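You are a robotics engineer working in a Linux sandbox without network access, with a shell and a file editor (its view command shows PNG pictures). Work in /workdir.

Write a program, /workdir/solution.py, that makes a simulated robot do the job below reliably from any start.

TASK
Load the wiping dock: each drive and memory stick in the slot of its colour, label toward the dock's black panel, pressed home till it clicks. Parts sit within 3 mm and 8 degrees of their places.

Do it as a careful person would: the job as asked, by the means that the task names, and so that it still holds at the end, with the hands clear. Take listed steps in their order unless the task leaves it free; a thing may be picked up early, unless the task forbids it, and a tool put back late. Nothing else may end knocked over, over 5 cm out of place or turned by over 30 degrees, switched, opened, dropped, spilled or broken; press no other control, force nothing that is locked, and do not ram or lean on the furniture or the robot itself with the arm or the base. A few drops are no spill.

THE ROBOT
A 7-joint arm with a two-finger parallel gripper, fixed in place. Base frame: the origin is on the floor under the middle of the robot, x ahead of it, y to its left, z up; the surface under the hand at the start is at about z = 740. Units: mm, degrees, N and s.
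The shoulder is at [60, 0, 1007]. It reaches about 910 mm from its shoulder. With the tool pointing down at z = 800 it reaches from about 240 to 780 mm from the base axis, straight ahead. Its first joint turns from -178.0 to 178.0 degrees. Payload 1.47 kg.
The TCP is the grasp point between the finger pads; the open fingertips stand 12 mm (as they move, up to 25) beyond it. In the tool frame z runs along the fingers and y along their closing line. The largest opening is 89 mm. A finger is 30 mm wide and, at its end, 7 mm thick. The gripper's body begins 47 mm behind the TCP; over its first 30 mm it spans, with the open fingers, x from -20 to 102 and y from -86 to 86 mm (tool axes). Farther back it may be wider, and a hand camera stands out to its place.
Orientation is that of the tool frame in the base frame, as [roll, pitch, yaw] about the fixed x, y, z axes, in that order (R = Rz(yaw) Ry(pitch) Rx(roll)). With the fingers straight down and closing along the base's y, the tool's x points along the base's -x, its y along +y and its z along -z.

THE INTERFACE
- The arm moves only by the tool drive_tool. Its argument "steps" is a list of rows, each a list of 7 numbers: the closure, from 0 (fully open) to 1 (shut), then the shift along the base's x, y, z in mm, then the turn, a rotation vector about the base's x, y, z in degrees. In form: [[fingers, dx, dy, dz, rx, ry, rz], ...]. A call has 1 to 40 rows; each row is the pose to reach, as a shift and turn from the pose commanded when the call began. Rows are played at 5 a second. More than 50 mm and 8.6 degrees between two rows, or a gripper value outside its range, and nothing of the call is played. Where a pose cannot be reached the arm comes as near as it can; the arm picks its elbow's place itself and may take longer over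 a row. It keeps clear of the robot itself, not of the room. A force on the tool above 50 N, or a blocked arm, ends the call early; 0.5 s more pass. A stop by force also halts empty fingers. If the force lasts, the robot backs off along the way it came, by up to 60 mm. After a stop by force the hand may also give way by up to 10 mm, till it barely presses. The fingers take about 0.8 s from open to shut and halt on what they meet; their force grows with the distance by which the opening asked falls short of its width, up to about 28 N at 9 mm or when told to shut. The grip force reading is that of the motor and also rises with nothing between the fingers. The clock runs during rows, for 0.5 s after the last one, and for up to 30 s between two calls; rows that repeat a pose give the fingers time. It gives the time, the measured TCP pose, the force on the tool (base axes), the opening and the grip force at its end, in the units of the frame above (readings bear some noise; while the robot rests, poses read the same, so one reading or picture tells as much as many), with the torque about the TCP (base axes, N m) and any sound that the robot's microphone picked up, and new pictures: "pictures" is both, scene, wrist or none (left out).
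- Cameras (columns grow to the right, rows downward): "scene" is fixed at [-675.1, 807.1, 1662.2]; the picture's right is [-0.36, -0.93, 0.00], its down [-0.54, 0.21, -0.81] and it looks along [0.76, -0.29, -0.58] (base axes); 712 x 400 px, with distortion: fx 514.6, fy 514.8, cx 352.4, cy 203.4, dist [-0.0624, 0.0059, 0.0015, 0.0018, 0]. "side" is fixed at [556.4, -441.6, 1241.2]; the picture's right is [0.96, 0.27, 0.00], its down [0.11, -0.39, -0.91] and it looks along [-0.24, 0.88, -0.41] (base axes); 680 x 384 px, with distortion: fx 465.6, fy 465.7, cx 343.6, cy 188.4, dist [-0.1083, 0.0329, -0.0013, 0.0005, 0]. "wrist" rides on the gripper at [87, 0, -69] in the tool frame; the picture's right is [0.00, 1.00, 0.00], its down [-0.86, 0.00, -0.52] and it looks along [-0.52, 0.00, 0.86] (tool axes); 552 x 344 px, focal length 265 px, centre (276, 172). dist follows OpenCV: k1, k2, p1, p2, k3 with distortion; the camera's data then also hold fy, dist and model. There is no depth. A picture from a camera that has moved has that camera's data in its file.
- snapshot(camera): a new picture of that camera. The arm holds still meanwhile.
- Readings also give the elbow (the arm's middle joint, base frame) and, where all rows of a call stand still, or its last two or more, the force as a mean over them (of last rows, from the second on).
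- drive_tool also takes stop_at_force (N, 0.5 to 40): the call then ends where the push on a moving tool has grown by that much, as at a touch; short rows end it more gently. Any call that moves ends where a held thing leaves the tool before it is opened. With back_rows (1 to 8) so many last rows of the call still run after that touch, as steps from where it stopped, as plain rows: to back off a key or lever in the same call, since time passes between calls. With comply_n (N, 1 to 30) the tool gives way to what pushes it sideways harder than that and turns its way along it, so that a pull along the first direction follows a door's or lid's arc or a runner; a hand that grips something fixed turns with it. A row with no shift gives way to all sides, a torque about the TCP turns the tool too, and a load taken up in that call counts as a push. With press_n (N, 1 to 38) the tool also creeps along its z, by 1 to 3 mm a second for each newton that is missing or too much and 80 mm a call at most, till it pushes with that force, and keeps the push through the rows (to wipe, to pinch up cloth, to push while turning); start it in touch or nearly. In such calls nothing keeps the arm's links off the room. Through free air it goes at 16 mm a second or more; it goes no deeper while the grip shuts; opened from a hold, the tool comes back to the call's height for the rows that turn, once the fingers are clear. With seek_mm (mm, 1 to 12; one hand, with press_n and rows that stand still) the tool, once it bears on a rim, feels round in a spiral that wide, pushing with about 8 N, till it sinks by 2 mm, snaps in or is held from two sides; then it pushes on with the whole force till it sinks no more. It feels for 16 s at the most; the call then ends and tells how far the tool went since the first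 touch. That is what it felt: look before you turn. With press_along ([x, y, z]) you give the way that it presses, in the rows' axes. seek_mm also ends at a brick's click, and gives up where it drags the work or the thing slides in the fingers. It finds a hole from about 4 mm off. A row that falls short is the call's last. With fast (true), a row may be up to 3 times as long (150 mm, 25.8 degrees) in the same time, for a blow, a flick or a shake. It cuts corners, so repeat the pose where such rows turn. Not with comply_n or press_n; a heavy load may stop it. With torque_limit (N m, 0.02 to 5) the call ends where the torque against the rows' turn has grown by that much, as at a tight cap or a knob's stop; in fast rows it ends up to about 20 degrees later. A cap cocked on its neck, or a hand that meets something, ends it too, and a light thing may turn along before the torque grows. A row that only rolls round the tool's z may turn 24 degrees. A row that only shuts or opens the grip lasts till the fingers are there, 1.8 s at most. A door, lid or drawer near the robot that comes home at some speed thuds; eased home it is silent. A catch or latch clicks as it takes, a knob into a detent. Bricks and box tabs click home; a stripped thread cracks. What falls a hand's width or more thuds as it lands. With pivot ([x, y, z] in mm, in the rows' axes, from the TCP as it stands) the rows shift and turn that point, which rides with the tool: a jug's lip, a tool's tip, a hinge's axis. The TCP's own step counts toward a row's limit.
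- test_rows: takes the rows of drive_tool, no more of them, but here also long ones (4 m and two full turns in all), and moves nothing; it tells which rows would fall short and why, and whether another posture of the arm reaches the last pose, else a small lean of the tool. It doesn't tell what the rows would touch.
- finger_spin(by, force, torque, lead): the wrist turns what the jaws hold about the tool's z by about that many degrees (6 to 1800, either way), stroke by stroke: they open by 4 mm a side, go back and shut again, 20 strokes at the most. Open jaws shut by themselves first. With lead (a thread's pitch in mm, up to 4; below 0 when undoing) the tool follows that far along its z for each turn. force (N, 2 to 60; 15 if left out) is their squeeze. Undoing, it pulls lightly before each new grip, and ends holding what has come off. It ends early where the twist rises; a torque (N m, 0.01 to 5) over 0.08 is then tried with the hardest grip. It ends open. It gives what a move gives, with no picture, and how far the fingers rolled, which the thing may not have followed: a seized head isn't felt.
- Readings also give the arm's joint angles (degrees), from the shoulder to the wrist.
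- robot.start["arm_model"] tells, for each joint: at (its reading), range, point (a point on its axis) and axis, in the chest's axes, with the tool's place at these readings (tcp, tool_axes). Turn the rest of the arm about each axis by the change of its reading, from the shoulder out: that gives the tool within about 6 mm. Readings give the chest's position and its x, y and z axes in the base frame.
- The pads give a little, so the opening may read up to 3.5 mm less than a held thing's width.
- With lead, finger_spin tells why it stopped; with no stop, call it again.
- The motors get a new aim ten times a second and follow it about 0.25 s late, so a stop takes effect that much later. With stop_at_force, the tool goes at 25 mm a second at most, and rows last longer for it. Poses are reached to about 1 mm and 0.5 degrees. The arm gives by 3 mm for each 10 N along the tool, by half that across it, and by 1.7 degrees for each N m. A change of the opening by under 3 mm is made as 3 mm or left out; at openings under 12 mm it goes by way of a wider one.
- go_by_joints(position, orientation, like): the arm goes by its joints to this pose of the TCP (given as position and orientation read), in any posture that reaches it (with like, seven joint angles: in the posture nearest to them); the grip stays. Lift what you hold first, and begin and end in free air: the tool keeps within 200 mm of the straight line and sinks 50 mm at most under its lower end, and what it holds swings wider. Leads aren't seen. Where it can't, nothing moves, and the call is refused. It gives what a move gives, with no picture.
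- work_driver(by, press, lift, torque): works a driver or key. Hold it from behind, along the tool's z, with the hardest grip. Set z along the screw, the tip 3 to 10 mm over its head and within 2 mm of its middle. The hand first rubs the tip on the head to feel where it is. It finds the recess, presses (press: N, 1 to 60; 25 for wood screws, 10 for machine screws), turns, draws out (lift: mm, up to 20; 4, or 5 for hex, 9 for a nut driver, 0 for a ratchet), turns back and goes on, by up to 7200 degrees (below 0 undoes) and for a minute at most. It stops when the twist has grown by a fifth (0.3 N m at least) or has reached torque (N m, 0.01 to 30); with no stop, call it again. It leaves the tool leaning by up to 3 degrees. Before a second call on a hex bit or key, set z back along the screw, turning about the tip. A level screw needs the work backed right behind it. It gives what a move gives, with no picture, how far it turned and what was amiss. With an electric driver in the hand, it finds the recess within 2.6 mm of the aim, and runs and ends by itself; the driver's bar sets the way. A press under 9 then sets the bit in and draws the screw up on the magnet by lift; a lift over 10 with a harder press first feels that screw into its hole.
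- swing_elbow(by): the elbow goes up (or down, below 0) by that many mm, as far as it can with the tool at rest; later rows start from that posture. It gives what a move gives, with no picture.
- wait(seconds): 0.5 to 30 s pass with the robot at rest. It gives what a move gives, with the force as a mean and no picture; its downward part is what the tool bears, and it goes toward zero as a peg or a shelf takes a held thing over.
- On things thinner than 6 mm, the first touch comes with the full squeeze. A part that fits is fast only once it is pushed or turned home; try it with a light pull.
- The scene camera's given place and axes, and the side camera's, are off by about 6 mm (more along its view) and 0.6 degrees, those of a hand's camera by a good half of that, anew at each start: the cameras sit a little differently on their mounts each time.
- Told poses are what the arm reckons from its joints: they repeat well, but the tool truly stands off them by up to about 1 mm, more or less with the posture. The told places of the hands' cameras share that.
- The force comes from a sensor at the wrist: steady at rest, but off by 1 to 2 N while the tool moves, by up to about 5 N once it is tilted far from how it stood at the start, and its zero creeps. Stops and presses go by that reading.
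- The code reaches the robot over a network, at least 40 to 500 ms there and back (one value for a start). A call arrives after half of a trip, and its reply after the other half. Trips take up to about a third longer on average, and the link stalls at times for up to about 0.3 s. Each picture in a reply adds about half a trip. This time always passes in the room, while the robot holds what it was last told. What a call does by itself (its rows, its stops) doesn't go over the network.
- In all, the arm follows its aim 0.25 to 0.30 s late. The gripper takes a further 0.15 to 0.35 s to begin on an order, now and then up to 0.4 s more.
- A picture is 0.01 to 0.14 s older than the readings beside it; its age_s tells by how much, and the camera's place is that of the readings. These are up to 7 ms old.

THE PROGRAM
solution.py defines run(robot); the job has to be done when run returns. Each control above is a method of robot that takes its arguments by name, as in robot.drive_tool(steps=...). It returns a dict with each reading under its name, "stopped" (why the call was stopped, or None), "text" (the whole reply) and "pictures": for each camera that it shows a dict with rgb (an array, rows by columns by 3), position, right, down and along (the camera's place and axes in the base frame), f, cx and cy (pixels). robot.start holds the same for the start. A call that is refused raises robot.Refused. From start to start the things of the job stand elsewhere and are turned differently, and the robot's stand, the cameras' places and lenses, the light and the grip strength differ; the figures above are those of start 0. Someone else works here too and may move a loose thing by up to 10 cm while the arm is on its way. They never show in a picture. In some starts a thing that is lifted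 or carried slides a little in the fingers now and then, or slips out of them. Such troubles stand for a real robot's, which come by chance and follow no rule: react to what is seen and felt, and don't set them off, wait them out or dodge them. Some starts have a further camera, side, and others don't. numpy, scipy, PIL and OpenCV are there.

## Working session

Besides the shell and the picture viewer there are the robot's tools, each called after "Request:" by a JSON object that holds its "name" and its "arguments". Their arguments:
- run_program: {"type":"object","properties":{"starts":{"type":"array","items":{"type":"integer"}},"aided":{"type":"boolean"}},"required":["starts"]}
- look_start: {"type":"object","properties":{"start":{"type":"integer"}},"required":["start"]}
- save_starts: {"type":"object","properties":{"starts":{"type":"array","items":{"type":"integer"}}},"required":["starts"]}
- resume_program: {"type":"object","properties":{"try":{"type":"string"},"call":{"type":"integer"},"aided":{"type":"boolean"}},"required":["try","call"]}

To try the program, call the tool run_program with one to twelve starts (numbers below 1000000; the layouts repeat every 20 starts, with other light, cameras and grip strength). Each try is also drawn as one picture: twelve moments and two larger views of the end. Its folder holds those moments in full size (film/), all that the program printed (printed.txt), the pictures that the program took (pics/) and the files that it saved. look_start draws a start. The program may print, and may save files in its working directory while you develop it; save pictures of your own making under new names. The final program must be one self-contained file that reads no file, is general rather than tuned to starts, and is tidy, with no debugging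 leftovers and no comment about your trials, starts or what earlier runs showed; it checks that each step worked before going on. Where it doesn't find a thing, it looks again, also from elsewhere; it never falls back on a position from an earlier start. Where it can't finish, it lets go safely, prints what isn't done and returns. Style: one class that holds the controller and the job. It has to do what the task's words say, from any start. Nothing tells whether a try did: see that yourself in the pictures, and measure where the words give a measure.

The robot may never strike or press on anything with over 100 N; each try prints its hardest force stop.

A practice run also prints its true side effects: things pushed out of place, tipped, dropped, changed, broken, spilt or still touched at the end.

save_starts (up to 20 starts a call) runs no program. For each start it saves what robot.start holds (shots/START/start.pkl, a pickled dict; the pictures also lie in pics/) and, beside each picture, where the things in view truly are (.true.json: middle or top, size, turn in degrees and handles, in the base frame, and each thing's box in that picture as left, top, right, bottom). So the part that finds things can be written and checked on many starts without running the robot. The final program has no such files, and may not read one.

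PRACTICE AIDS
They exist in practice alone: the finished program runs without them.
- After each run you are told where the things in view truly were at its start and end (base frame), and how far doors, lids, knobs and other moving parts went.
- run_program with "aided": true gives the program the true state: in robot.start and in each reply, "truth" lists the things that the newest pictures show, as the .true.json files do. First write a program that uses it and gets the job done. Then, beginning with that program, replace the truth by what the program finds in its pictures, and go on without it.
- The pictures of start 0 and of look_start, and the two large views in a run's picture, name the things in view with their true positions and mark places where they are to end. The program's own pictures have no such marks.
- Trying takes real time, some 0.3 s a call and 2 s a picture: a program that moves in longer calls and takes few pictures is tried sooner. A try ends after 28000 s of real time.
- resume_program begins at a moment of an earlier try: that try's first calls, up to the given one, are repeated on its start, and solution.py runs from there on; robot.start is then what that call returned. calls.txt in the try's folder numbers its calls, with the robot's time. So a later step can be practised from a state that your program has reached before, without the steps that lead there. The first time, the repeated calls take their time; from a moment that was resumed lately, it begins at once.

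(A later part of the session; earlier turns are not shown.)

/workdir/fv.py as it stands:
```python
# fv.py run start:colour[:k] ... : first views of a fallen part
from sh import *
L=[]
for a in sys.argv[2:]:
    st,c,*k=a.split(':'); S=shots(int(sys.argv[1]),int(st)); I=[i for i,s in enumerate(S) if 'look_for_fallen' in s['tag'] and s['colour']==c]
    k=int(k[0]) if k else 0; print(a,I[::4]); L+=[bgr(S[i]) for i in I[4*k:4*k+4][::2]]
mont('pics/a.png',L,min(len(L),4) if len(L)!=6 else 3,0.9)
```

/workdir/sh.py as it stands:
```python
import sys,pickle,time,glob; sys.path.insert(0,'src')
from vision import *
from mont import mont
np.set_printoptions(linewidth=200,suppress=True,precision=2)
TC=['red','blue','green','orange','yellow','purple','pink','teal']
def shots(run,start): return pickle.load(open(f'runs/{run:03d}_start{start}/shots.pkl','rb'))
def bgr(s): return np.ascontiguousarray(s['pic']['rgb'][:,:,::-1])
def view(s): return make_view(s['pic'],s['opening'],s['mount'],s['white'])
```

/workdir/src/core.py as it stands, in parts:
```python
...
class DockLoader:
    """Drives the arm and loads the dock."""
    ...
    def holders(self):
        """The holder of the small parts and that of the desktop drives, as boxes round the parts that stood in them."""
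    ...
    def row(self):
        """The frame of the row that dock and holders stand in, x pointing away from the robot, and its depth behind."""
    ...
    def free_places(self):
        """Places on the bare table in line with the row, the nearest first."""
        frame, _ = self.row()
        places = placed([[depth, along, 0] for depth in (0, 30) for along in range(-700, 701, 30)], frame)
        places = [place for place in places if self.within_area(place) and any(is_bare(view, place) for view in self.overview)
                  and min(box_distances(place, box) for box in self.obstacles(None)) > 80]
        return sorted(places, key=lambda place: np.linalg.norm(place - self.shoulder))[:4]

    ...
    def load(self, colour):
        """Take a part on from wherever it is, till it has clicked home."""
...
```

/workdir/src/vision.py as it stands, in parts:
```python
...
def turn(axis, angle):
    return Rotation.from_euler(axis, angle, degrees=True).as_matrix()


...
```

```bash
cd /workdir && sed -n 318,626p src/core.py
```

```text
            raise Trouble("the dock is no longer where it was")

    def take_stock(self, views, near=None, radius=np.inf):
        """Note where the waiting parts stand; sticks are too small to be trusted from afar."""
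        for colour in SLOTS:
            if colour not in [*self.inserted, *self.fallen] and (near is not None or SLOTS[colour][0] is not STICK):
                found = find_standing(views, colour, self.table, near, radius)
                if found and found.quality > 0.3:
                    self.stands[colour] = found.pose

    def holders(self):
        """The holder of the small parts and that of the desktop drives, as boxes round the parts that stood in them."""
        boxes = []
        for large in (False, True):
            group = [(pose, SLOTS[colour][0]) for colour, pose in self.stands.items() if (SLOTS[colour][0] is DESKTOP) == large]
            if group:
                yaw = max(group, key=lambda item: item[1].width)[0][3]
                corners = np.vstack([placed(box_corners(kind.width / 2, kind.thick / 2, 0, 0), pose) for pose, kind in group])
                corners = corners @ turn("z", yaw)
                middle = turn("z", yaw) @ (corners.max(axis=0) + corners.min(axis=0)) / 2
                boxes.append((np.array([*middle[:2], self.table + HOLDER_HEIGHT, yaw]),
                              np.array([*np.ptp(corners, axis=0)[:2] + 36, HOLDER_HEIGHT])))
        return boxes

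    def obstacles(self, but):
        """The dock, the holders and all parts but one, as boxes."""
        boxes = [(self.dock, DOCK_SIZE), *self.holders()]
        for colour, (kind, _) in SLOTS.items():
            if colour in self.inserted:
                boxes.append((seat(colour, self.dock), size_of(kind)))
            elif colour in self.stands and colour != but and colour not in self.fallen:
                boxes.append((self.stands[colour], size_of(kind)))
        return boxes

    def row(self):
        """The frame of the row that dock and holders stand in, x pointing away from the robot, and its depth behind."""
        boxes = [*self.holders(), (self.dock, DOCK_SIZE)]
        step = boxes[0][0] - boxes[1][0]
        frame = np.array([*self.dock[:2], self.table, np.degrees(np.arctan2(step[1], step[0])) + 90])
        frame[3] = self.facing_away(frame)
        corners = np.vstack([placed(box_corners(*size[:2] / 2, 0, 0), pose) for pose, size in boxes])
        return frame, ((corners - frame[:3]) @ level(frame[3])).max()

    def keep_out(self, colour):
        """Boxes that the hand must stay out of: the obstacles, parts with a margin, and the space behind the row."""
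        frame, depth = self.row()
        behind = (np.array([*placed([depth + 560, 0, 280], frame), frame[3]]), np.array([1000.0, 3000, 280]))
        return [(pose, size + (size[1] < 50) * np.array([6, 6, 0])) for pose, size in self.obstacles(colour)] + [behind]

    def free_places(self):
        """Places on the bare table in line with the row, the nearest first."""
        frame, _ = self.row()
        places = placed([[depth, along, 0] for depth in (0, 30) for along in range(-700, 701, 30)], frame)
        places = [place for place in places if self.within_area(place) and any(is_bare(view, place) for view in self.overview)
                  and min(box_distances(place, box) for box in self.obstacles(None)) > 80]
        return sorted(places, key=lambda place: np.linalg.norm(place - self.shoulder))[:4]

    def facing_away(self, pose):
        """The heading along a part that has the camera on the side away from the robot."""
        return pose[3] + (180 if abs(wrap(pose[3] - self.bearing(pose))) > 90 else 0)

    def guesses(self, colour):
        """Places worth a closer look; sticks are small, so the laptop drives beside them lead the way."""
        guides = [c for c in SLOTS if SLOTS[c][0] is LAPTOP and SLOTS[colour][0] is STICK]
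        yield from [self.stands[guide] for guide in [colour, *guides] if guide in self.stands][:2]
        for round_ in range(len(SURVEYS)):
            self.survey(round_)
            views = self.without_dock(self.overview)
            for guide in [*guides, colour]:
                found = find_standing(views, guide, self.table, self.dock, 520)
                if found and found.quality > 0.25 and self.within_area(found.pose):
                    yield found.pose

    def within_area(self, place):
        return 300 < np.linalg.norm((place[:3] - self.shoulder)[:2]) < 860

    def side_views(self, pose, offset):
        """Views of both broad faces of a part that stands at this pose."""
        heading = self.facing_away(pose)
        middle = hand([*pose[:2], max(self.table + LOOKING_HEIGHT, pose[2] + 145)] - 50 * level(heading), heading, 20)
        sides = [shifted(middle, side * offset * level(heading + 90)) for side in (-1, 1)]
        sides.sort(key=lambda side: np.linalg.norm((side - self.pose)[:3]))
        return [self.look_from(side, heading) for side in sides]

    def locate(self, colour):
        """The pose of a part in its holder, looked at from both sides to tell where its label is."""
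        for guess in self.guesses(colour):
            for offset in (100, 100, 140):
                views = self.side_views(guess, offset)
                self.follow_dock(*views, update=False)
                views = self.without_dock(views)
                found = find_standing(views, colour, self.table, guess, 220)
                if not found or found.quality < 0.15 or not self.within_area(found.pose):
                    break
                evidence = label_evidence(views, colour, turn("z", found.pose[3]), found.pose[:3])
                if np.linalg.norm((found.pose - guess)[:2]) < 25 and abs(evidence) > 0.3:
                    if colour not in self.stands or np.linalg.norm((found.pose - self.stands[colour])[:2]) > 10:
                        self.take_stock(views, found.pose, 200)
                    return found.pose + [0, 0, 0, 180 * (evidence < 0)]
                guess = found.pose
        raise Trouble("it was not found")

    def measure_grip(self, firm=False):
        """See how the held part lies in the fingers by now; return the view, with the part left out."""
        view, held = self.look(), self.held
        fit = fit_held(view, held.colour, held.known, firm)
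        held.grip = fit.grip if fit.score > 0.55 else held.known
        held.doubtful = fit.score <= 0.55 or max(abs(held.grip - held.known)[[0, 2]]) > 3
        hide_held(view, held.kind, held.grip)
        return view

    # ------------------------------------------------------------ the job

    def plan_grip(self, colour, pose):
        """A deep grip, tilted so that the arm reaches both the part and its slot."""
        kind = SLOTS[colour][0]
        heading = self.facing_away(pose)

        def cost(grip):
            pick = hand_pose(pose[:3] + 35 * UP, heading, grip)
            place = hand_pose(seat(colour, self.dock)[:3] + (kind.depth + 20) * UP, self.dock[3] + heading - pose[3], grip)
            return max(self.stretch(pick), self.stretch(place), LONGEST_STRETCH - 12) + 0.1 * abs(grip[3] - 14)

        return min((grip_at(kind, tilt) for tilt in range(10 if kind is STICK else 0, 37, 2)), key=cost)

    def foot_height(self):
        return self.pose[2] - self.held.grip[2] - self.held.kind.height

    def holding(self, mouth, height):
        """The hand's pose that has the held part upright, with its foot this high over a slot's mouth."""
        return hand_pose(mouth[:3] + (height + self.held.kind.height) * UP, mouth[3] + self.held.flip, self.held.grip)

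    def dock_mouth(self):
        return np.array([*placed([*SLOTS[self.held.colour][1], 0], self.dock), self.dock[3]])

    def beside_slot(self):
        """A pose over the dock's top, to one side of the slot, where the camera sees both the slot and the held part."""
        inward = self.inward(self.dock, self.dock[3] + 90)
        options = [shifted(self.holding(self.dock_mouth(), 25), distance * inward) for distance in (30, -30, 20)]
        return next((pose for pose in options
                     if self.stretch(pose) <= LONGEST_STRETCH and self.highest_near(pose, 10) <= self.dock[2]), options[-1])

    def take(self, colour, span, grip=None, flip=0.0):
        """Shut the fingers on a part that is this thick between them; flip is the hand's heading against its yaw."""
        self.set_opening(0)
        if not span - 4 < self.opening < span + 3:
            self.set_opening(span + 12)
            raise Trouble("the fingers missed it")
        self.held = Record(colour=colour, kind=SLOTS[colour][0], span=span, grip=grip, known=grip, flip=flip, doubtful=False)

    def pick(self, colour):
        kind = SLOTS[colour][0]
        self.set_opening(kind.thick + 20)
        pose = self.locate(colour)
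        grip = self.plan_grip(colour, pose)
        hover = self.within_reach(hand_pose(pose[:3] + (45 - grip[2]) * UP, self.facing_away(pose), grip), pose[3])
        way = self.way_up(hover, pose[3])[::-1]
        self.move(way[0])
        for stop in (way[:2], way[2:] + [hover]):
            self.move(*stop)
            found = refine_standing(self.without_dock([self.look()]), colour, pose, 3.0)
            if found.share < 0.3:
                raise Trouble("it is no longer where it was")
            pose = found.pose
        heading = self.facing_away(pose)
        target = hand_pose(pose, heading, grip)
        self.move(self.within_reach(shifted(target, (35 - grip[2]) * UP), heading))
        self.listen()
        self.move(shifted(target, (25 - grip[2]) * UP), target, careful=True)
        self.stands[colour] = pose
        self.take(colour, kind.thick, grip, heading - pose[3])

    def lift(self):
        """Draw the held part out of its holder; one that has stayed behind is let go there."""
        holder = at_height(self.stands[self.held.colour], self.table + HOLDER_HEIGHT)
        self.move(self.holding(holder, 15), careful=True)
        self.measure_grip()
        if self.foot_height() < holder[2] - 3:
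            self.put_down()
            raise Trouble("it did not come out of its holder")
        self.move(shifted(self.pose, max(0, holder[2] + 12 - self.foot_height()) * UP), careful=True)
        self.held.grip = np.array([*self.held.known[:2], self.held.grip[2], self.held.known[3]])

    def highest_near(self, pose, margin):
        """The highest top within a margin of the held part, with the hand at this pose."""
        kind = self.held.kind
        line = np.linspace((-0.5, 0, 0), (0.5, 0, 0), 9) * kind.width - [self.held.grip[0], 0, 0]
        return max([self.dock[2]] + [box[0][2] for box in self.obstacles(self.held.colour)
                                     if box_distances(placed(line, at_height(pose, box[0][2])), box).min() < kind.thick / 2 + margin])

    def go_low(self, goal, margin):
        """Go to above goal, guarded, with the held part's foot just clear of all that it passes within a margin."""
        heading = self.bearing(goal) + wrap(goal[3] - self.bearing(goal))
        shares = np.linspace(0, 1, int(np.linalg.norm((goal - self.pose)[:2]) / 15 + abs(heading - self.pose[3]) / 5) + 3)

        def plan(turn_at, line):
            way = self.pose + np.append(shares, 1)[:, None] * (goal - self.pose)
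            way[:, 3] = np.interp(np.append(shares, 1), [turn_at, turn_at + 0.5], [self.pose[3], heading])
            for _ in range(2):
                way = np.array([self.within_reach(pose, line) for pose in way])
                tops = [self.highest_near(pose, margin) for pose in [way[0], *way[:-1]]]
                way[:, 2] = np.maximum.accumulate(tops[::-1])[::-1] + 25 + self.pose[2] - self.foot_height()
            return way

        def cost(way):
            jump = np.linalg.norm(np.diff(way[:, :2], axis=0), axis=1).max()
            return way[:, 2].mean() + way[-1, 2] + 0.5 * jump + 10 * max(max(map(self.stretch, way)) - LONGEST_STRETCH, 0)

        way = min((plan(*choice) for choice in product((0, 0.25, 0.5), (None, self.dock[3]))), key=cost)
        self.move(*self.way_up(self.pose, self.pose[3], way[0, 2]), *way[1:], careful=True)

    def carry(self):
        """Bring the held part to the dock's end, and from there along the rows of slots to beside its own."""
        along, end = level(self.dock[3]), (DOCK_SIZE[0] + self.held.kind.width) / 2 + 15
        start = np.clip((self.pose[:3] - self.dock[:3]) @ along, -end, end)
        self.go_low(shifted(self.beside_slot(), (start - SLOTS[self.held.colour][1][0]) * along), 25)
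        self.follow_dock(self.measure_grip(), update=False)
        self.go_low(self.beside_slot(), 8)

    def feel_foot(self):
        """Touch the dock's top with the held part, to learn how far it has slid."""
        held = self.held
        self.move(self.beside_slot(), careful=True)
        self.listen()
        self.push(3, shifted(self.pose, -45 * UP))
        if self.force[2] - self.rest[2] < 3:
            self.dock_moved = True
            raise Trouble("the dock is not under it")
        held.known = np.array([held.grip[0], 0, self.pose[2] - self.dock[2] - held.kind.height, held.grip[3]])
        self.move(shifted(self.pose, 25 * UP))
        self.follow_dock(self.measure_grip(firm=True))
        held.known = held.grip

    def enter(self, shift):
        """Lower the held part's foot lightly into its slot; tell whether it went in, else lift it again."""
        small = self.held.kind is STICK
        mouth = self.dock_mouth()
        mouth[:3] = placed([*shift, 0], mouth)
        self.move(self.holding(mouth, 20), careful=True)
        self.listen()
        self.push(2, self.holding(mouth, 5.5))
        if self.foot_height() < mouth[2] + 5.5:
            goal = self.holding(mouth, -5 if small else -10)
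            sunk = self.push(11 if small else 6, goal)
            if self.heard_click or self.pose[2] <= goal[2] or (small and sunk > 3 and self.foot_height() < mouth[2] - 2):
                return True
        self.ease_off()
        self.move(shifted(self.pose, 25 * UP))
        return False

    def insert(self):
        """Put the held part into its slot and press it home; failing that, stand it beside the slot."""
        colour, kind = self.held.colour, self.held.kind
        for attempt, shift in enumerate(FEELING):
            self.move(self.beside_slot(), careful=True)
            self.follow_dock(self.measure_grip())
            if attempt or self.held.doubtful:
                self.feel_foot()
            if self.held.grip[2] > SHALLOWEST_GRIP:
                break
            if not self.enter(shift):
                continue
            self.press_home(shifted(self.pose, -(kind.depth + 3) * UP))
            if not self.heard_click:
                self.measure_grip()
            if self.heard_click or self.foot_height() < self.dock[2] - kind.depth / 2:
                self.inserted.append(colour)
                if self.heard_click:
                    self.home.append(colour)
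                self.let_go()
                return
            self.move(shifted(self.pose, 30 * UP))
        self.move(self.beside_slot(), careful=True)
        self.put_down()
        raise Trouble("it has to be taken anew")

    def press_home(self, goal):
        self.push(34, goal)
        if self.heard_click:
            self.push(14, shifted(self.pose, -3 * UP), till_click=False)
        self.ease_off()

    def look_at_seats(self):
        """Where the parts in the dock really are, by views from both sides and from three places along it."""
        self.set_opening(0)
        self.straighten()
        stops = [np.array([*placed([along, 0, rise], self.dock), self.dock[3]]) for along, rise in ((-96, 107), (7, 72), (103, 44))]
        views = [view for stop in stops for view in self.side_views(stop, 100)]
        self.rise()
        self.follow_dock(*map(copied, views))
        return {colour: fit_seated(views, colour, self.dock, self.inserted) for colour in self.inserted}

    def press_from_above(self, colour):
        """Press a part that stands in its slot with the shut fingertips, and feel that it is down."""
        part, top = self.look_at_seats()[colour], seat(colour, self.dock)
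        if part.share < 0.3:
            self.inserted.remove(colour)
            self.fallen[colour] = top[:3]
            raise Trouble("it is not in its slot")
        heading = self.facing_away(top)
        above = min((hand(part.origin + 20 * UP - fingertip(0) * tool_axes(heading, tilt)[:, 2], heading, tilt)
                     for tilt in range(0, 21, 2)), key=lambda pose: max(self.stretch(pose), LONGEST_STRETCH))
        way = self.way_up(above, heading)[::-1]
        self.move(way[0])
        self.move(*way[1:], above, careful=True)
        self.listen()
        self.press_home(at_height(above, top[2] + 15))
        lowest = self.pose[2] + fingertip(0) * self.axes[2, 2] - min(15, SLOTS[colour][0].width / 2) * abs(self.axes[2, 0])
        self.move(*self.way_up(shifted(self.pose, 20 * UP), heading))
```

```bash
cd /workdir && OMP_NUM_THREADS=1 python story.py 17 13 | cut -c1-180 | head -70; echo ======; OMP_NUM_THREADS=1 python story.py 17 7 | cut -c1-180 | head -60
```

```text
DROP yellow [374. 298. 872. 121.  14.   0.] 827
  look yellow [388 308 744 90 -35] shot16
  !! yellow it lies where the fingers cannot take it
  look yellow [388 308 744 90 -35] shot20
  !! yellow it lies where the fingers cannot take it
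DROP pink [479. 180. 873. -12.  14.   0.] 827
  look pink [388 308 744 90 -35] [408 184 744 90 -111] shot38
    #208 stand_up/grasp/take [410 186 770] [159 -25 0] F[0 0 1] op 18.9
    #224 stand_up/put_down/let_go [612 74 765] [10 65 0] F[0 0 2]
  look pink [388 308 744 90 -35] [638 77 768 0 100] shot50
    #257 take_upright/grasp/take [639 78 780] [98 12 0] F[0 0 0] op 8.7
DROP teal [381. 254. 873. 120.  14.  -0.] 827
  look teal [381 254 768 0 -60] [388 308 744 90 -35] shot63
    #340 take_upright/grasp/take [382 256 783] [-61 12 0] F[0 0 0] op 8.7
DROP green [388. 276. 898. 120.  14.  -0.] 826
  look green [400 249 775 90 98] shot78
  !! green the fingers do not get round it @#456 stand_up/grasp/push [402 250 783] [-81 -30 0] F[-1 -1 10]
  look green [400 249 775 90 -82] shot90
  !! green the fingers do not get round it @#478 stand_up/grasp/push [402 251 783] [-81 -29 0] F[-1 -1 9]
DROP orange [436. 248. 898. -59.  14.  -0.] 827
  look orange [455 249 775 90 -61] [361 242 745 90 10] shot99
    #527 stand_up/grasp/take [457 251 793] [30 -25 0] F[-1 0 3] op 69.9
    #540 stand_up/put_down/let_go [621 76 794] [10 65 0] F[0 0 1]
  look orange [639 78 790 0 -80] [361 242 745 90 10] shot103
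    #571 take_upright/grasp/take [641 79 810] [-80 12 0] F[0 0 0] op 9.6
  look yellow [377 310 744 90 -72] shot118
    #722 stand_up/grasp/take [389 308 773] [-66 0 -18] F[0 0 7] op 0.0
  !! yellow the fingers missed it @#723 stand_up/grasp/take [390 308 773] [-66 0 -18] F[0 0 0]
  look yellow [358 305 744 90 -59] shot122
    #749 stand_up/grasp/take [381 291 784] [-157 15 -27] F[0 0 1] op 0.0
  !! yellow the fingers missed it @#750 stand_up/grasp/take [381 291 784] [-157 15 -27] F[0 0 1]
  look green [378 244 745 90 16] shot126
    #779 stand_up/grasp/take [386 216 764] [-74 -25 0] F[-3 -2 9] op 69.9
    #793 stand_up/put_down/let_go [624 76 820] [10 65 0] F[0 0 0]
  look green [643 79 790 0 100] shot130
    #822 take_upright/grasp/take [644 81 810] [100 12 0] F[0 0 1] op 9.6
  look yellow [359 297 744 90 -48] shot139
    #900 stand_up/grasp/take [372 288 768] [-42 -10 0] F[0 0 1] op 45.3
  !! yellow the fingers missed it @#901 stand_up/grasp/take [372 288 768] [-42 -10 0] F[0 0 1]
  look yellow [356 295 744 90 -48] shot143
    #926 stand_up/grasp/take [368 284 763] [-47 -5 0] F[2 0 3] op 56.1
    #939 stand_up/put_down/let_go [654 82 762] [10 -5 0] F[0 0 1]
  look yellow [638 78 744 90 10] shot147
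  !! yellow it lies where the fingers cannot take it
  look yellow [638 78 744 90 10] shot151
  !! yellow it lies where the fingers cannot take it
======
DROP purple [581. 186. 871.  17.  14.   0.] 828
  look purple None [589 220 744 90 124] shot23
  !! purple it was not found where it fell
  look purple None [589 220 744 90 124] shot35
  !! purple it was not found where it fell
DROP pink [604.  86. 921. -25.  15.  -0.] 875
  look pink [589 220 744 90 124] [604 86 798 0 -18] shot52
    #211 take_upright/grasp/take [605 86 813] [-15 12 0] F[0 0 0] op 9.1
  look teal [560 144 774 90 -140] [589 220 744 90 124] shot66
  !! teal the fingers do not get round it @#293 stand_up/grasp/push [556 151 801] [-50 5 0] F[-1 -1 3]
  look teal [560 144 774 90 -140] [589 220 744 90 124] shot70
    #318 stand_up/grasp/take [556 150 796] [130 -5 0] F[1 2 2] op 18.7
    #332 stand_up/put_down/let_go [740 -21 766] [70 -5 0] F[-1 0 2]
  look teal [589 220 744 90 124] [738 -29 744 90 160] shot74
    #357 stand_up/grasp/take [739 -28 765] [-110 0 0] F[0 1 3] op 18.7
    #371 stand_up/put_down/let_go [738 -30 765] [20 0 0] F[0 -1 2]
  look teal [589 220 744 90 124] [739 -30 744 90 -70] shot78
    #396 stand_up/grasp/take [740 -30 769] [-160 -25 0] F[0 0 3] op 19.2
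    #412 stand_up/put_down/let_go [712 -30 766] [0 66 0] F[1 1 0]
  look teal [589 220 744 90 124] [760 -30 744 90 90] shot82
    #438 stand_up/grasp/take [761 -30 765] [0 0 0] F[1 0 3] op 18.7
    #451 stand_up/put_down/let_go [738 -30 765] [70 0 0] F[-1 1 2]
  look teal [738 -33 744 90 160] [589 220 744 90 124] shot86
    #476 stand_up/grasp/take [739 -33 765] [70 0 0] F[0 0 0] op 19.2
    #489 stand_up/put_down/let_go [738 -30 765] [70 0 0] F[1 0 2]
  !! teal it does not stay upright @#491 put_down/let_go/rise [679 -28 1085] [70 0 0] F[0 0 0]
  look teal [738 -30 744 90 160] [589 220 744 90 124] shot90
    #515 stand_up/grasp/take [739 -31 765] [70 0 0] F[0 0 2] op 18.7
    #527 stand_up/put_down/let_go [738 -30 765] [70 0 -1] F[1 0 2]
  look teal [739 -30 744 90 160] [589 220 744 90 124] shot94
    #552 stand_up/grasp/take [740 -30 765] [70 0 0] F[0 0 3] op 18.7
    #564 stand_up/put_down/let_go [738 -29 766] [70 0 0] F[0 0 -1]
  look teal [738 -30 744 90 159] [589 220 744 90 124] shot98
    #589 stand_up/grasp/take [740 -29 765] [-111 0 0] F[-1 0 3] op 18.7
    #606 stand_up/put_down/let_go [738 -30 765] [20 0 0] F[0 0 0]
  look teal [738 -30 744 90 -70] [589 220 744 90 124] shot102
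    #631 stand_up/grasp/take [739 -30 769] [-160 -26 0] F[0 0 3] op 18.7
    #647 stand_up/put_down/let_go [712 -29 766] [0 65 0] F[1 0 1]
  look teal [589 220 744 90 124] [737 -29 768 0 90] shot106
    #681 stand_up/grasp/take [738 -30 765] [-90 0 0] F[0 0 2] op 8.9
    #695 stand_up/put_down/let_go [738 -30 765] [0 0 0] F[0 -1 2]
  !! teal it does not stay upright @#697 put_down/let_go/rise [680 -27 1085] [0 0 0] F[1 0 0]
DROP green [619. 187. 898. 144.  14.  -0.] 827
  look green [618 188 820 0 -36] shot119
    #750 take_upright/grasp/take [619 187 839] [-36 12 0] F[1 0 0] op 9.6
DROP orange [584. 156. 900. -36.  14.   0.] 826
  look orange [584 157 820 0 -36] shot133
    #852 take_upright/grasp/take [584 157 840] [-37 12 0] F[1 0 0] op 9.6
  look purple [589 220 744 90 124] [738 -6 744 90 -180] shot142
  !! purple it lies where the fingers cannot take it
  look purple None [589 220 744 90 124] [738 -6 744 90 -180] shot146
  look purple [589 220 744 90 124] [738 -6 744 90 -180] shot150
  !! purple it lies where the fingers cannot take it
  look teal [589 220 744 90 124] [738 -6 744 90 -180] shot158
    #967 stand_up/grasp/take [739 -5 769] [90 -25 0] F[-1 1 4] op 19.2
    #980 stand_up/put_down/let_go [712 -30 768] [0 65 0] F[1 0 1]
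  look teal [737 -30 768 0 90] [589 220 744 90 124] shot162
    #1017 stand_up/grasp/take [738 -30 765] [-92 0 0] F[1 0 2] op 8.9
    #1031 stand_up/put_down/let_go [738 -31 765] [0 0 0] F[1 -1 3]
  look teal [738 -30 768 0 -180] [589 220 744 90 124] shot170
```

```bash
cd /workdir && cat plan.py; cat carry.py | head -50; cat src/exp4.py src/dev.py; grep -n "def is_bare" -A22 src/vision.py; grep -n "def label_evidence" -A36 src/vision.py
```

```text
# plan.py run start:colour:k ... : replay the search and the retrieval plan for the k-th look
from sh import *
exec(open('src/core.py').read())
def setup(run,a):
    st,c,k=a.split(':'); st,k=int(st),int(k); S=shots(run,st); ss=[s for s in S if 'look_for_fallen' in s['tag'] and s['colour']==c][4*k:4*k+4]; s=ss[0]
    j=DockLoader(Record(start=pickle.load(open(f'shots/{st%20}/start.pkl','rb')))); j.dock=s['dock']; j.table=j.dock[2]-62; j.inserted=s['loaded']; j.stands=s['stands']; j.fallen=s['fallen']; j.can_reach=lambda *a:True
    V=[view(s) for s in ss]; j.overview=[view(x) for x in S[:3]]
    for v in V: hide_seated(v,j.inserted,j.dock); hide_rim(v,c,j.dock)
    part=find_fallen(V,c,j.fallen[c],100+SLOTS[c][0].height,j.table,j.obstacles(c))
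    T=[t for s in ss for t in s['truth'] or [] if t['name']==SLOTS[c][0].name]
    t=min(T,key=lambda t:np.linalg.norm(np.array(t['centre'])-part.middle)) if part and T else None
    return j,c,part,t,V,ss
def report(run,a):
    j,c,part,t,V,ss=setup(run,a)
    if not part: return a+' none'
    o=f"{a} centre {(part.origin-part.axes[:,2]*part.size[2]/2).round()} up {part.axes[2].round(2)} share {part.share:.2f} true {t and (t['centre'],t['tilt'])}\n   "
    for g in j.grips_from_top(c,part): return o+f'top {g[2].round()}'
    G=j.other_grips(c,part)
    for g in G[:20]:
        for p in j.placings(c,part,g,j.free_places()): return o+f'{len(G)} grips {"stand" if g.stands_up else "lay"} span {g.span} cost {g.cost:.1f} {g.pose.round()} -> {p.round()}'
    return o+f'{len(G)} grips, no plan {[(g.pose.round().tolist(),bool(g.stands_up)) for g in G[:2]]}'
if __name__=='__main__':
    for a in sys.argv[2:]: print(report(int(sys.argv[1]),a))
# offline: clearance, reach and height along the carry for all layouts
from sh import *
import os
from multiprocessing import Pool
exec(open('src/core.py').read())
if not os.path.exists('layouts.pkl'):
    LAY={}
    for st in range(20):
        for f in sorted(glob.glob(f'runs/*_start{st}/shots.pkl'))[::-1]:
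            S=pickle.load(open(f,'rb')); s=S[-1] if S else {}
            if len(s.get('stands',{}))==8 and not any(np.linalg.norm(p[:2]-s['dock'][:2])<170 for p in s['stands'].values()): LAY[st]=(s['dock'],s['stands']); break
    pickle.dump(LAY,open('layouts.pkl','wb'))
LAY=pickle.load(open('layouts.pkl','rb'))
class Sim(DockLoader):
    def drive(s,rows,**k):
        p,a=s.pose[:3].copy(),s.axes.copy()
        for r in rows:
            s.axes=Rotation.from_rotvec(r[3:],degrees=True).as_matrix()@a; h,t,l=tool_angles(s.axes)
            s.pose=hand(p+r[:3],s.pose[3]+wrap(h-s.pose[3]),t,l); s.path.append(s.pose.copy())
        return True
    def measure_grip(s,firm=False): return None
    def follow_dock(s,v,update=True): pass
def one(st):
    j=Sim(Record(start=pickle.load(open(f'shots/{st}/start.pkl','rb')))); j.dock,j.stands=LAY[st]; j.stands=dict(j.stands); j.table=j.dock[2]-62
    out=[];R=[]
    for c in sum(j.order(),[]):
        k=SLOTS[c][0]; pose=j.stands[c]; g=j.plan_grip(c,pose); h=j.facing_away(pose)
        j.held=Record(colour=c,kind=k,span=k.thick,grip=g,known=g,flip=h-pose[3],doubtful=False)
        j.pose=j.holding(at_height(pose,j.table+30),15); j.pose[3]=j.bearing(j.pose)+wrap(j.pose[3]-j.bearing(j.pose)); j.axes=tool_axes(*j.pose[3:]); j.path=[]
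        j.carry(); j.move(j.beside_slot(),careful=True); end=np.linalg.norm((j.pose-j.beside_slot())[:3])
        surf=box_surface(k.width/2,k.thick/2,-k.height,0,6)[0]; boxes=j.obstacles(c); cl=[];hr=[];foot=[]
        for p in j.path:
            pts=placed(surf-g[:3],p); cl.append(min(box_distances(pts,b).min() for b in boxes)); hr.append(j.hand_room(p,k.thick,boxes)[0]); foot.append(pts[:,2].min()-j.table)
        r=(min(cl),min(hr),max(map(j.stretch,j.path)),np.mean(foot),len(j.path),end); R.append(r)
        if r[0]<7 or r[1]<5 or r[2]>638 or end>3: out.append(f'{c} gap {r[0]:.0f} hand {r[1]:.0f} stretch {r[2]:.0f} end {end:.0f}')
        j.inserted.append(c)
    return st,out,R
if __name__=='__main__':
    A=Pool(2).map(one,sorted(LAY))
    for st,o,R in A:
        if o: print(st,o)
    R=np.array([a[2] for a in A]); print(len(A),'mean foot',R[...,3].mean(axis=0).round(),'rows',R[...,4].mean(axis=0).round())

# ---- experiment: open the fingers somewhere along the carry, as a slip would
def DEV_SETUP(job):
    rng=np.random.default_rng(int(abs(job.pose[0])*10)+DROP_SEED)
    names=list(SLOTS); plan={names[i]:rng.integers(1,4) for i in [*rng.choice(4,3,replace=False),4,5]}
    drive=job.drive
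    def drive2(rows,**k):
        r=drive(rows,**k)
        if job.held and job.held.colour in plan and 'carry' in _stack():
            c=job.held.colour; plan[c]-=1
            if plan[c]==0:
                del plan[c]; _log('DROP',c,job.pose.round(),round(job.foot_height()))
                job.robot.drive_tool(steps=[[1-(job.held.span+8)/89,0,0,0,0,0,0]]*3); drive([[0]*6]*3)
        return r
    job.drive=drive2
    order=job.order; job.order=lambda:(order()[0],[]); job.inspect=lambda:None
    import builtins; globals()['print']=lambda *a,**k:builtins.print(*a,**k) if k or a[0][:3]=='Not' or a[0][:4]=='Stop' else None
DROP_SEED=0


# ======== development hooks (not in the final file)
import pickle, sys, time
_LOG=open('log.txt','w'); _SH=[]; _ST=dict(truth=None,job=None,t=0)
np.set_printoptions(linewidth=250,suppress=True,precision=2)
def _log(*a): print(*a,file=_LOG,flush=True)
def _stack():
    f=sys._getframe(2); n=[]
    while f:
        if f.f_code.co_name not in('w','drive','look','look_from','<listcomp>','run','<genexpr>','<module>','load') and f.f_globals is globals(): n.append(f.f_code.co_name)
        f=f.f_back
    return '/'.join(n[::-1])
class _Proxy:
    def __init__(s,r): s.r=r; s.start=r.start; s.Refused=r.Refused; s.n=0
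    def __getattr__(s,name):
        def w(**kw):
            o=getattr(s.r,name)(**kw); s.n+=1; j=_ST['job']
            if name=='snapshot' and kw['camera']=='wrist':
                _SH.append(dict(tag=_stack(),n=s.n,pic=o['pictures'].get('wrist'),truth=o.get('truth'),opening=j.opening,mount=j.mount,white=j.white,dock=j.dock,held=j.held and j.held.grip is not None and dict(colour=j.held.colour,grip=j.held.grip.copy(),taken=j.held.known.copy(),true=getattr(j.held,'true',None),flip=j.held.flip),stands=dict(j.stands),fallen=dict(j.fallen),colour=_ST.get('colour'),loaded=list(j.inserted),pose=j.pose.copy()))
                x=''
                if j.held and o.get('truth'):
                    x=[(t['centre'],t['yaw'],t['tilt'],t['foot_top_z']) for t in o['truth'] if t['name']==j.held.kind.name and np.hypot(*(np.array(t['centre'][:2])-j.pose[:2]))<22]
                _log(s.n,'SNAP',len(_SH)-1,_stack(),x)
            elif 'position' in o:
                ex=[l for l in o['text'].split('\n') if l.split(':')[0] not in ('t','position','orientation','wrist_force','torque','opening','gripper_force','joint angles','elbow','chest position','chest axes',"joints allow a turn about the tool's z of",'mean force')]
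                _log(s.n,o['t'],_stack(),len(kw.get('steps',[])),o['position'],o['orientation'],'F',o['wrist_force'],'T',o['torque'],'op',o['opening'],o['gripper_force'],'J',[round(a) for a in o['joint angles'][::2]],o['stopped'] or '',[e[:90] for e in ex] or ''); _ST['t']=o['t']
            return o
        return w
def _short(r):
    if isinstance(r,Record): return {k:(np.round(v,2) if isinstance(v,(float,np.ndarray)) else v) for k,v in vars(r).items() if k not in('size','mount','origin')}
    return r
def _trace(name):
    f=globals()[name]
    def w(*a,**k):
        t=time.time(); r=f(*a,**k); _log('   >',name,[x for x in a if isinstance(x,str)],_short(r),'%.1fs'%(time.time()-t)); return r
    globals()[name]=w
for _n in ('search_dock','fit_dock','find_standing','label_evidence','fit_held','find_fallen','fit_seated'):
    if _n in globals(): _trace(_n)
_load=DockLoader.load
def _load2(s,c,*a):
    _ST['colour']=c; _log('=====',c)
    try: return _load(s,c,*a)
    except Trouble as e: _log('TROUBLE',c,e); raise
DockLoader.load=_load2
_Trouble_init=Trouble.__init__
def run(robot):
    j=_ST['job']=DockLoader(_Proxy(robot))
    if 'DEV_SETUP' in globals(): DEV_SETUP(j)
    try: j.run()
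    finally:
        pickle.dump(_SH,open('shots.pkl','wb')); print('t',_ST['t'],'calls',j.robot.n)
737:def is_bare(view, place):
738-    """Whether a view shows nothing but an even surface round a place."""
739-    pixels = project(view, place + np.array([radius * level(angle) for radius in range(0, 71, 7) for angle in range(0, 360, 6)]))
740-    light = sample(view.light, pixels)
741-    return sample(view.clear, pixels).min() > 0.99 and light.min() > 0.7 * light.max()
742-
743-
744-def height_under(place, table, boxes):
745-    """The height of the highest surface under a place."""
746-    return max([table] + [box[0][2] for box in boxes
747-                          if box[0][2] < place[2] and box_distances(np.array([*place[:2], box[0][2] - 1]), box) < 2])
748-
749-
750-def edge_score(views, tensors, kind, axes, origins):
751-    """For each pose of a drive, how well the pictures' edges follow its outline and the border of its colour."""
752-    half, rows = np.array([kind.width, kind.thick, 0]) / 2, []
753-    for side, onward in zip(SIDES, np.cross(UP, SIDES)):
754-        corner = (side + onward) * half
755-        rows += [(corner - share * kind.height * UP, UP, side, onward) for share in np.linspace(0.05, 0.95, 10)]
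756-        for share, (depth, other) in product(np.linspace(-0.8, 0.8, 6 if side[1] else 2),
757-                                             ((0, UP), (kind.band, -side), (kind.height, -UP))):
758-            rows.append(((side + share * onward) * half - depth * UP, onward, side, other))
759-    points, tangents, first, second = np.einsum("nij,mkj->knmi", axes, np.array(rows))
479:def label_evidence(views, colour, axes, origin):
480-    """Above 0 where the label of a part with these axes is toward its -y, below 0 where it is opposite."""
481-    kind = SLOTS[colour][0]
482-
483-    def patch(image, view, side, across, down):
484-        points = [[sign * x * kind.width, side * kind.thick / 2, -z] for sign in (-1, 1)
485-                  for x in np.linspace(*across, 5) for z in np.linspace(*down, 9)]
486-        pixels = project(view, points @ axes.T + origin)
487-        return sample(image, pixels[sample(view.clear, pixels) > 0.99])
488-
489-    paleness = []
490-    for side in (-1, 1):
491-        view = max(views, key=lambda view: side * view.place @ axes[:, 1])
492-        if kind is STICK:
493-            label = patch(view.rgb, view, side, (0.03, 0.27), (11, 31))
494-            plain = patch(view.chroma, view, side, (0.03, 0.27), (11, 31))
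495-        else:
496-            label = patch(view.light, view, side, (0.27, 0.37), (kind.band + 5, 1.8 * kind.band))
497-            plain = patch(view.light, view, side, (0.1, 0.37), (0.35 * kind.band, 0.8 * kind.band))
498-        if min(len(label), len(plain)) < 30 or side * (view.place - origin) @ axes[:, 1] < 35:
499-            return 0.0
500-        if kind is STICK:
501-            hue = np.array(CHROMA[colour][0])
502-            paleness.append(np.log(np.percentile(label.min(axis=1), 70) + 4) - np.median(plain @ hue) / (hue @ hue))
503-        else:
504-            paleness.append(np.log(np.median(label) / np.median(plain)))
505-    return paleness[0] - paleness[1]
506-
507-
508-# ---------------------------------------------------------------- the part in the hand
509-
510-def held_frame(view, grip):
511-    """Axes (x toward the camera's side) and origin of the part in the fingers.
512-
513-    A grip is the TCP's place in that frame and the tool's tilt against the part.
514-    """
515-    axes = view.tool_axes @ turn("y", -grip[3]) @ DOWNWARD
```

```bash
cd /workdir && cat > places.py <<'EOF'
from sh import *
exec(open('src/core.py').read())
LAY=pickle.load(open('layouts.pkl','rb'))
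for st in range(20):
    j=DockLoader(Record(start=pickle.load(open(f'shots/{st}/start.pkl','rb')))); j.dock,j.stands=LAY[st]; j.table=j.dock[2]-62
    f=sorted(glob.glob(f'runs/*_start{st}/shots.pkl'))[-1]; S=pickle.load(open(f,'rb'))
    j.overview=[view(x) for x in S[:3]]
    fr,d=j.row(); P=j.free_places()
    loc=lambda p:((p[:3]-fr[:3])@turn('z',fr[3]))[:2].round().astype(int).tolist()
    print(st,'row r',round(-loc(j.shoulder)[0]),'sh along',loc(j.shoulder)[1],'holders',[loc(b[0]) for b in j.holders()],'depth',round(d),[(loc(p),round(np.linalg.norm((p-j.shoulder)[:2]))) for p in P[:2]])
EOF
OMP_NUM_THREADS=1 python places.py
```

```text
0 row r 520 sh along -161 holders [[-35, -348], [-35, 268]] depth 72 [([0, -550], 649), ([0, -580], 668)]
1 row r 523 sh along -184 holders [[-25, -355], [-25, 310]] depth 86 [([0, -550], 639), ([30, -520], 647)]
2 row r 537 sh along -126 holders [[27, -322], [27, 290]] depth 135 [([0, -520], 666), ([0, -550], 685)]
3 row r 578 sh along -181 holders [[8, -299], [8, 347]] depth 124 [([0, -490], 655), ([0, -520], 670)]
4 row r 485 sh along -47 holders [[11, -346], [11, 271]] depth 112 [([0, -550], 699), ([30, -520], 700)]
5 row r 412 sh along -45 holders [[-30, -292], [-30, 272]] depth 86 [([0, -490], 606), ([30, -490], 627)]
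6 row r 458 sh along -119 holders [[-4, -331], [-4, 271]] depth 101 [([0, -520], 609), ([0, -550], 629)]
7 row r 511 sh along -14 holders [[2, -286], [2, 320]] depth 109 [([0, -460], 678), ([0, -490], 698)]
8 row r 587 sh along -85 holders [[-60, -320], [-60, 291]] depth 80 [([0, -520], 731), ([0, -550], 749)]
9 row r 424 sh along -64 holders [[-54, -318], [-54, 300]] depth 74 [([0, -490], 601), ([30, -490], 622)]
10 row r 589 sh along -91 holders [[-7, -308], [-7, 327]] depth 84 [([0, -490], 712), ([0, -520], 729)]
11 row r 561 sh along -183 holders [[-16, -319], [-16, 308]] depth 101 [([0, -520], 654), ([0, -550], 670)]
12 row r 454 sh along -113 holders [[-1, -293], [-1, 277]] depth 90 [([0, -490], 590), ([0, -520], 610)]
13 row r 474 sh along -179 holders [[41, -332], [41, 348]] depth 143 [([0, -520], 584), ([0, -550], 602)]
14 row r 442 sh along -96 holders [[19, -345], [19, 298]] depth 133 [([0, -550], 634), ([30, -550], 655)]
15 row r 449 sh along -85 holders [[13, -332], [13, 300]] depth 115 [([0, -520], 625), ([0, -550], 647)]
16 row r 479 sh along -207 holders [[23, -328], [23, 298]] depth 116 [([0, -520], 572), ([0, -550], 589)]Traceback (most recent call last):
  File "/workdir/places.py", line 6, in <module>
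    f=sorted(glob.glob(f'runs/*_start{st}/shots.pkl'))[-1]; S=pickle.load(open(f,'rb'))
      ~~~~~~~~~~~~~~~~~~~~~~~~~~~~~~~~~~~~~~~~~~~~~~~~^^^^
IndexError: list index out of range
```

View /workdir/start0/pics/000_scene.png

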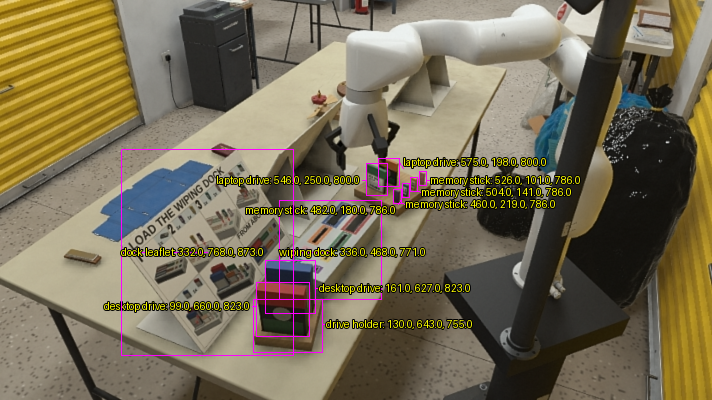

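```bash
cd /workdir && grep -n "find_fallen \['pink'\]" runs/017_start8/log.txt | cut -c1-420 | head -8; grep -n -A4 "find_fallen \['pink'\]" runs/017_start8/log.txt | head -7 | cut -c1-300;  OMP_NUM_THREADS=1 python plan.py 17 8:pink:0; OMP_NUM_THREADS=1 python fv.py 17 8:pink:0; grep -n "^def find_fallen" -A75 src/vision.py
```

```text
762:   > find_fallen ['pink'] {'axes': array([[-0.95, -0.31, -0.  ],
779:   > find_fallen ['pink'] {'axes': array([[-0.96, -0.28, -0.  ],
1610:   > find_fallen ['pink'] {'axes': array([[-0.95, -0.3 , -0.  ],
1627:   > find_fallen ['pink'] {'axes': array([[ 0.95,  0.32, -0.  ],
1750:   > find_fallen ['pink'] {'axes': array([[ 0.95,  0.3 , -0.  ],
1767:   > find_fallen ['pink'] {'axes': array([[-0.95, -0.3 , -0.  ],
762:   > find_fallen ['pink'] {'axes': array([[-0.95, -0.31, -0.  ],
763-       [-0.31,  0.95, -0.  ],
764-       [ 0.  , -0.  , -1.  ]]), 'middle': array([555.96, 145.36, 791.23]), 'share': np.float64(0.86), 'quality': np.float64(0.84)} 2.3s
765-TROUBLE pink it lies where the fingers cannot take it
766-663 1228.6 work/load_all/recover/move/drive2 2 [539.6, 26.7, 1111.3] [179.7, -31.2, 16.5] F [0.2, -0.7, -0.4] T [0.09, 0.01, 0.08] op 88.3 0.0 J [18, -15, 2, -15]  
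--
779:   > find_fallen ['pink'] {'axes': array([[-0.96, -0.28, -0.  ],
8:pink:0 centre [556. 145. 797.] up [ 0. -0. -1.] share 0.86 true ([557.0, 146.0, 786.0], 0)
   223 grips, no plan [([556.0, 145.0, 797.0, 18.0, 0.0, -0.0], False), ([556.0, 145.0, 797.0, 18.0, -5.0, -0.0], False)]
8:pink:0 [86, 90, 215, 219, 247, 251]
867:def find_fallen(views, colour, near, radius, table, boxes):
868-    """Axes and origin of a part that lies, leans or stands anywhere near a place, or None."""
869-    kind = SLOTS[colour][0]
870-    for view in views:
871-        view.depth = depth_map(view, boxes, table)
872-        if kind is STICK:
873-            bridge_label(view, colour, np.array([*near[:2], table]))
874-    spots, found = colour_spots(views, colour, near, radius, table, boxes), []
875-    while len(spots) > 10 and len(found) < 3:
876-        part = refine_fallen(views, colour, *search_fallen(views, colour, spots, table), table, boxes)
877-        found.append(part)
878-        for view in views:
879-            explained = copied(view)
880-            explained.clear[:] = 1
881-            hide(explained, box_corners(kind.width / 2 + 3, kind.thick / 2 + 3, -kind.band - 3, 3) @ part.axes.T + part.origin)
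882-            spots = spots[sample(explained.clear, project(view, spots)) > 0.5]
883-    return max((part for part in found if part.share > 0.3 and min(box_distances(part.middle, box) for box in boxes) > 0),
884-               key=lambda part: part.quality, default=None)
```

```bash
cd /workdir && sed -n 760,866p src/vision.py
```

```text
    points, total = points + origins[:, None], 0.0
    for view, tensor in zip(views, tensors):
        way, pixels = view.place - points, project(view, points)
        facing = (first * way).sum(axis=-1) > 0
        shown = np.where((first * second).sum(axis=-1) < -0.5, facing, facing ^ ((second * way).sum(axis=-1) > 0))
        x, y = np.moveaxis(project(view, points + tangents) - pixels, -1, 0)
        xx, xy, yy = np.moveaxis(sample(tensor, pixels), -1, 0)
        across = (xx * y * y - 2 * xy * x * y + yy * x * x) / (x * x + y * y + 1e-9)
        strength = np.clip(2 * across - xx - yy, 0, None) / (xx + yy + 1)
        total += (strength * shown * sightings(view, view.light, points)[1]).sum(axis=1) / shown.sum(axis=1)
    return total / len(views)


def edge_tensor(view, blur):
    """For each pixel, the products of the picture's slopes along the columns and rows."""
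    logs = cv2.GaussianBlur(np.log(view.rgb + 15), (0, 0), 0.7)
    x, y = np.gradient(logs / 0.07, axis=(1, 0))
    return cv2.GaussianBlur(np.dstack([(a * b).sum(axis=2) for a, b in ((x, x), (x, y), (y, y))]), (0, 0), blur)


def anneal(score, turns, middles, random):
    """The axes and place that score best, bred from these by ever smaller random changes."""
    count, kept = 1200, 80
    for heat in np.geomspace(1, 0.06, 12):
        best = np.argsort(-score(turns.as_matrix(), middles, heat))[:kept]
        result = turns[best[0]].as_matrix(), middles[best[0]]
        parents = np.resize(best, count)
        noise = heat * random.normal(size=(count, 6)) * (np.arange(count) >= kept)[:, None]
        turns = Rotation.from_rotvec(0.2 * noise[:, :3]) * turns[parents]
        middles = middles[parents] + 4 * noise[:, 3:]
    return result


def search_fallen(views, colour, spots, table):
    """Axes and middle of the coloured piece that explain the pictures best, starting from these spots."""
    kind, random, count = SLOTS[colour][0], np.random.default_rng(0), 4800
    band = box_surface(kind.width / 2, kind.thick / 2, -kind.band / 2, kind.band / 2, max(kind.width, kind.band) / 8)

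    def by_colour(axes, middles, heat):
        images = [2 * cv2.GaussianBlur(likeness(view, colour), (0, 0), 0.5 + 2 * heat) - 0.8 for view in views]
        lowest = middles[:, 2] - abs(axes[:, 2]) @ [kind.width, kind.thick, kind.band] / 2
        return surface_score(views, images, band, axes, middles) - 0.05 * np.maximum(table - lowest, 0)

    def by_outline(axes, middles, heat):
        tensors = [edge_tensor(view, 0.7 + 2.5 * heat) for view in views]
        origins = middles + axes[..., 2] * kind.band / 2
        lowest = origins[:, 2] - kind.height * axes[:, 2, 2] - abs(axes[:, 2, :2]) @ [kind.width, kind.thick] / 2
        return (by_colour(axes, middles, heat) + 2 * edge_score(views, tensors, kind, axes, origins)
                - 0.05 * np.maximum(table - lowest, 0))

    wobble = Rotation.from_rotvec(random.normal(size=(count, 3)) * random.choice([0, 0.4], (count, 1)))
    turns = Rotation.from_rotvec(random.uniform(0, 2 * np.pi, (count, 1)) * UP) * Rotation.from_matrix(random.choice(SQUARE_TURNS, count))
    axes, middle = anneal(by_colour, turns * wobble, random.choice(spots, count), random)
    if kind is STICK:
        return axes, middle
    pitches = Rotation.from_rotvec(random.uniform(0, 2 * np.pi, (count, 1)) * SIDES[0])
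    turns = Rotation.from_matrix(axes) * Rotation.from_rotvec(0.1 * random.normal(size=(count, 3))) * pitches
    return anneal(by_outline, turns, middle + 2 * random.normal(size=(count, 3)), random)


def plug_evidence(views, axes, middle, table, boxes):
    """How well the pictures and the room bear out a stick's metal plug, for a coloured piece at this pose."""
    plug = box_surface(6.0, 2.3, STICK.band / 2 - STICK.height, -STICK.band / 2 - 2, 4)
    images = []
    for view in views:
        grey = np.clip((0.22 - np.linalg.norm(view.chroma, axis=2)) / 0.12, 0, 1)
        slope = np.linalg.norm(np.gradient(np.log(view.light + 0.1)), axis=0)
        busy = np.clip(cv2.GaussianBlur(slope, (0, 0), 1.5) / 0.05, 0, 1)
        images.append((grey * np.clip((view.light - 0.3) / 0.15, 0, 1) * (0.3 + 0.7 * busy)).astype(np.float32))
    points = plug[0] @ axes.T + middle
    inside = np.min([box_distances(points, box) for box in boxes], axis=0) < -3
    return (surface_score(views, images, plug, axes[None], middle[None])[0] + 0.12 * axes[2, 2]
            - 0.5 * inside.mean() - 5 * (points[:, 2] < table - 4).mean())


def refine_fallen(views, colour, axes, middle, table, boxes):
    """Fit a part to its outline; where it seems to rest on a face, take that as level."""
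    kind = SLOTS[colour][0]

    def fit(axes, middle, height_spread, tilt_spread):
        def frame(state):
            turned = Rotation.from_rotvec(state[3:], degrees=True).as_matrix() @ axes
            return turned, state[:3] + turned[:, 2] * kind.band / 2

        spread = np.array([6, 6, height_spread, tilt_spread, tilt_spread, 10])
        state, share = fit_part(views, colour, frame, [*middle, 0, 0, 0], spread, whole=kind is not STICK)
        return Record(axes=frame(state)[0], middle=state[:3], size=size_of(kind), share=share)

    free, resting = fit(axes, middle, 6.0, 10.0), []
    for upward, axis in enumerate(free.axes.T):
        levelling = Rotation.align_vectors([UP], [axis * np.sign(axis[2])])[0]
        axes = levelling.as_matrix() @ free.axes
        lying = np.array([*free.middle[:2], height_under(free.middle, table, boxes) + size_of(kind)[upward] / 2])
        if kind is STICK and abs(free.axes[2, 2]) < 0.3 and abs(lying[2] - free.middle[2]) < 8:
            resting.append((fit(axes, lying, 0.005, 0.005), 0.5))
        elif np.degrees(levelling.magnitude()) < (15 if kind is STICK else 6):
            resting.append((fit(axes, free.middle, 6.0, 0.005), 0.85))
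    part = max((part for part, needed in resting if part.share >= needed * free.share), key=lambda part: part.share, default=free)
    part.share = part.quality = max(part.share, free.share)
    if kind is STICK:
        options = [(plug_evidence(views, axes, part.middle, table, boxes), axes) for axes in (part.axes, part.axes @ DOWNWARD)]
        evidence, part.axes = max(options, key=lambda option: option[0])
        part.quality += 0.2 * evidence
    part.origin = part.middle + part.axes[:, 2] * kind.band / 2
    return part
```

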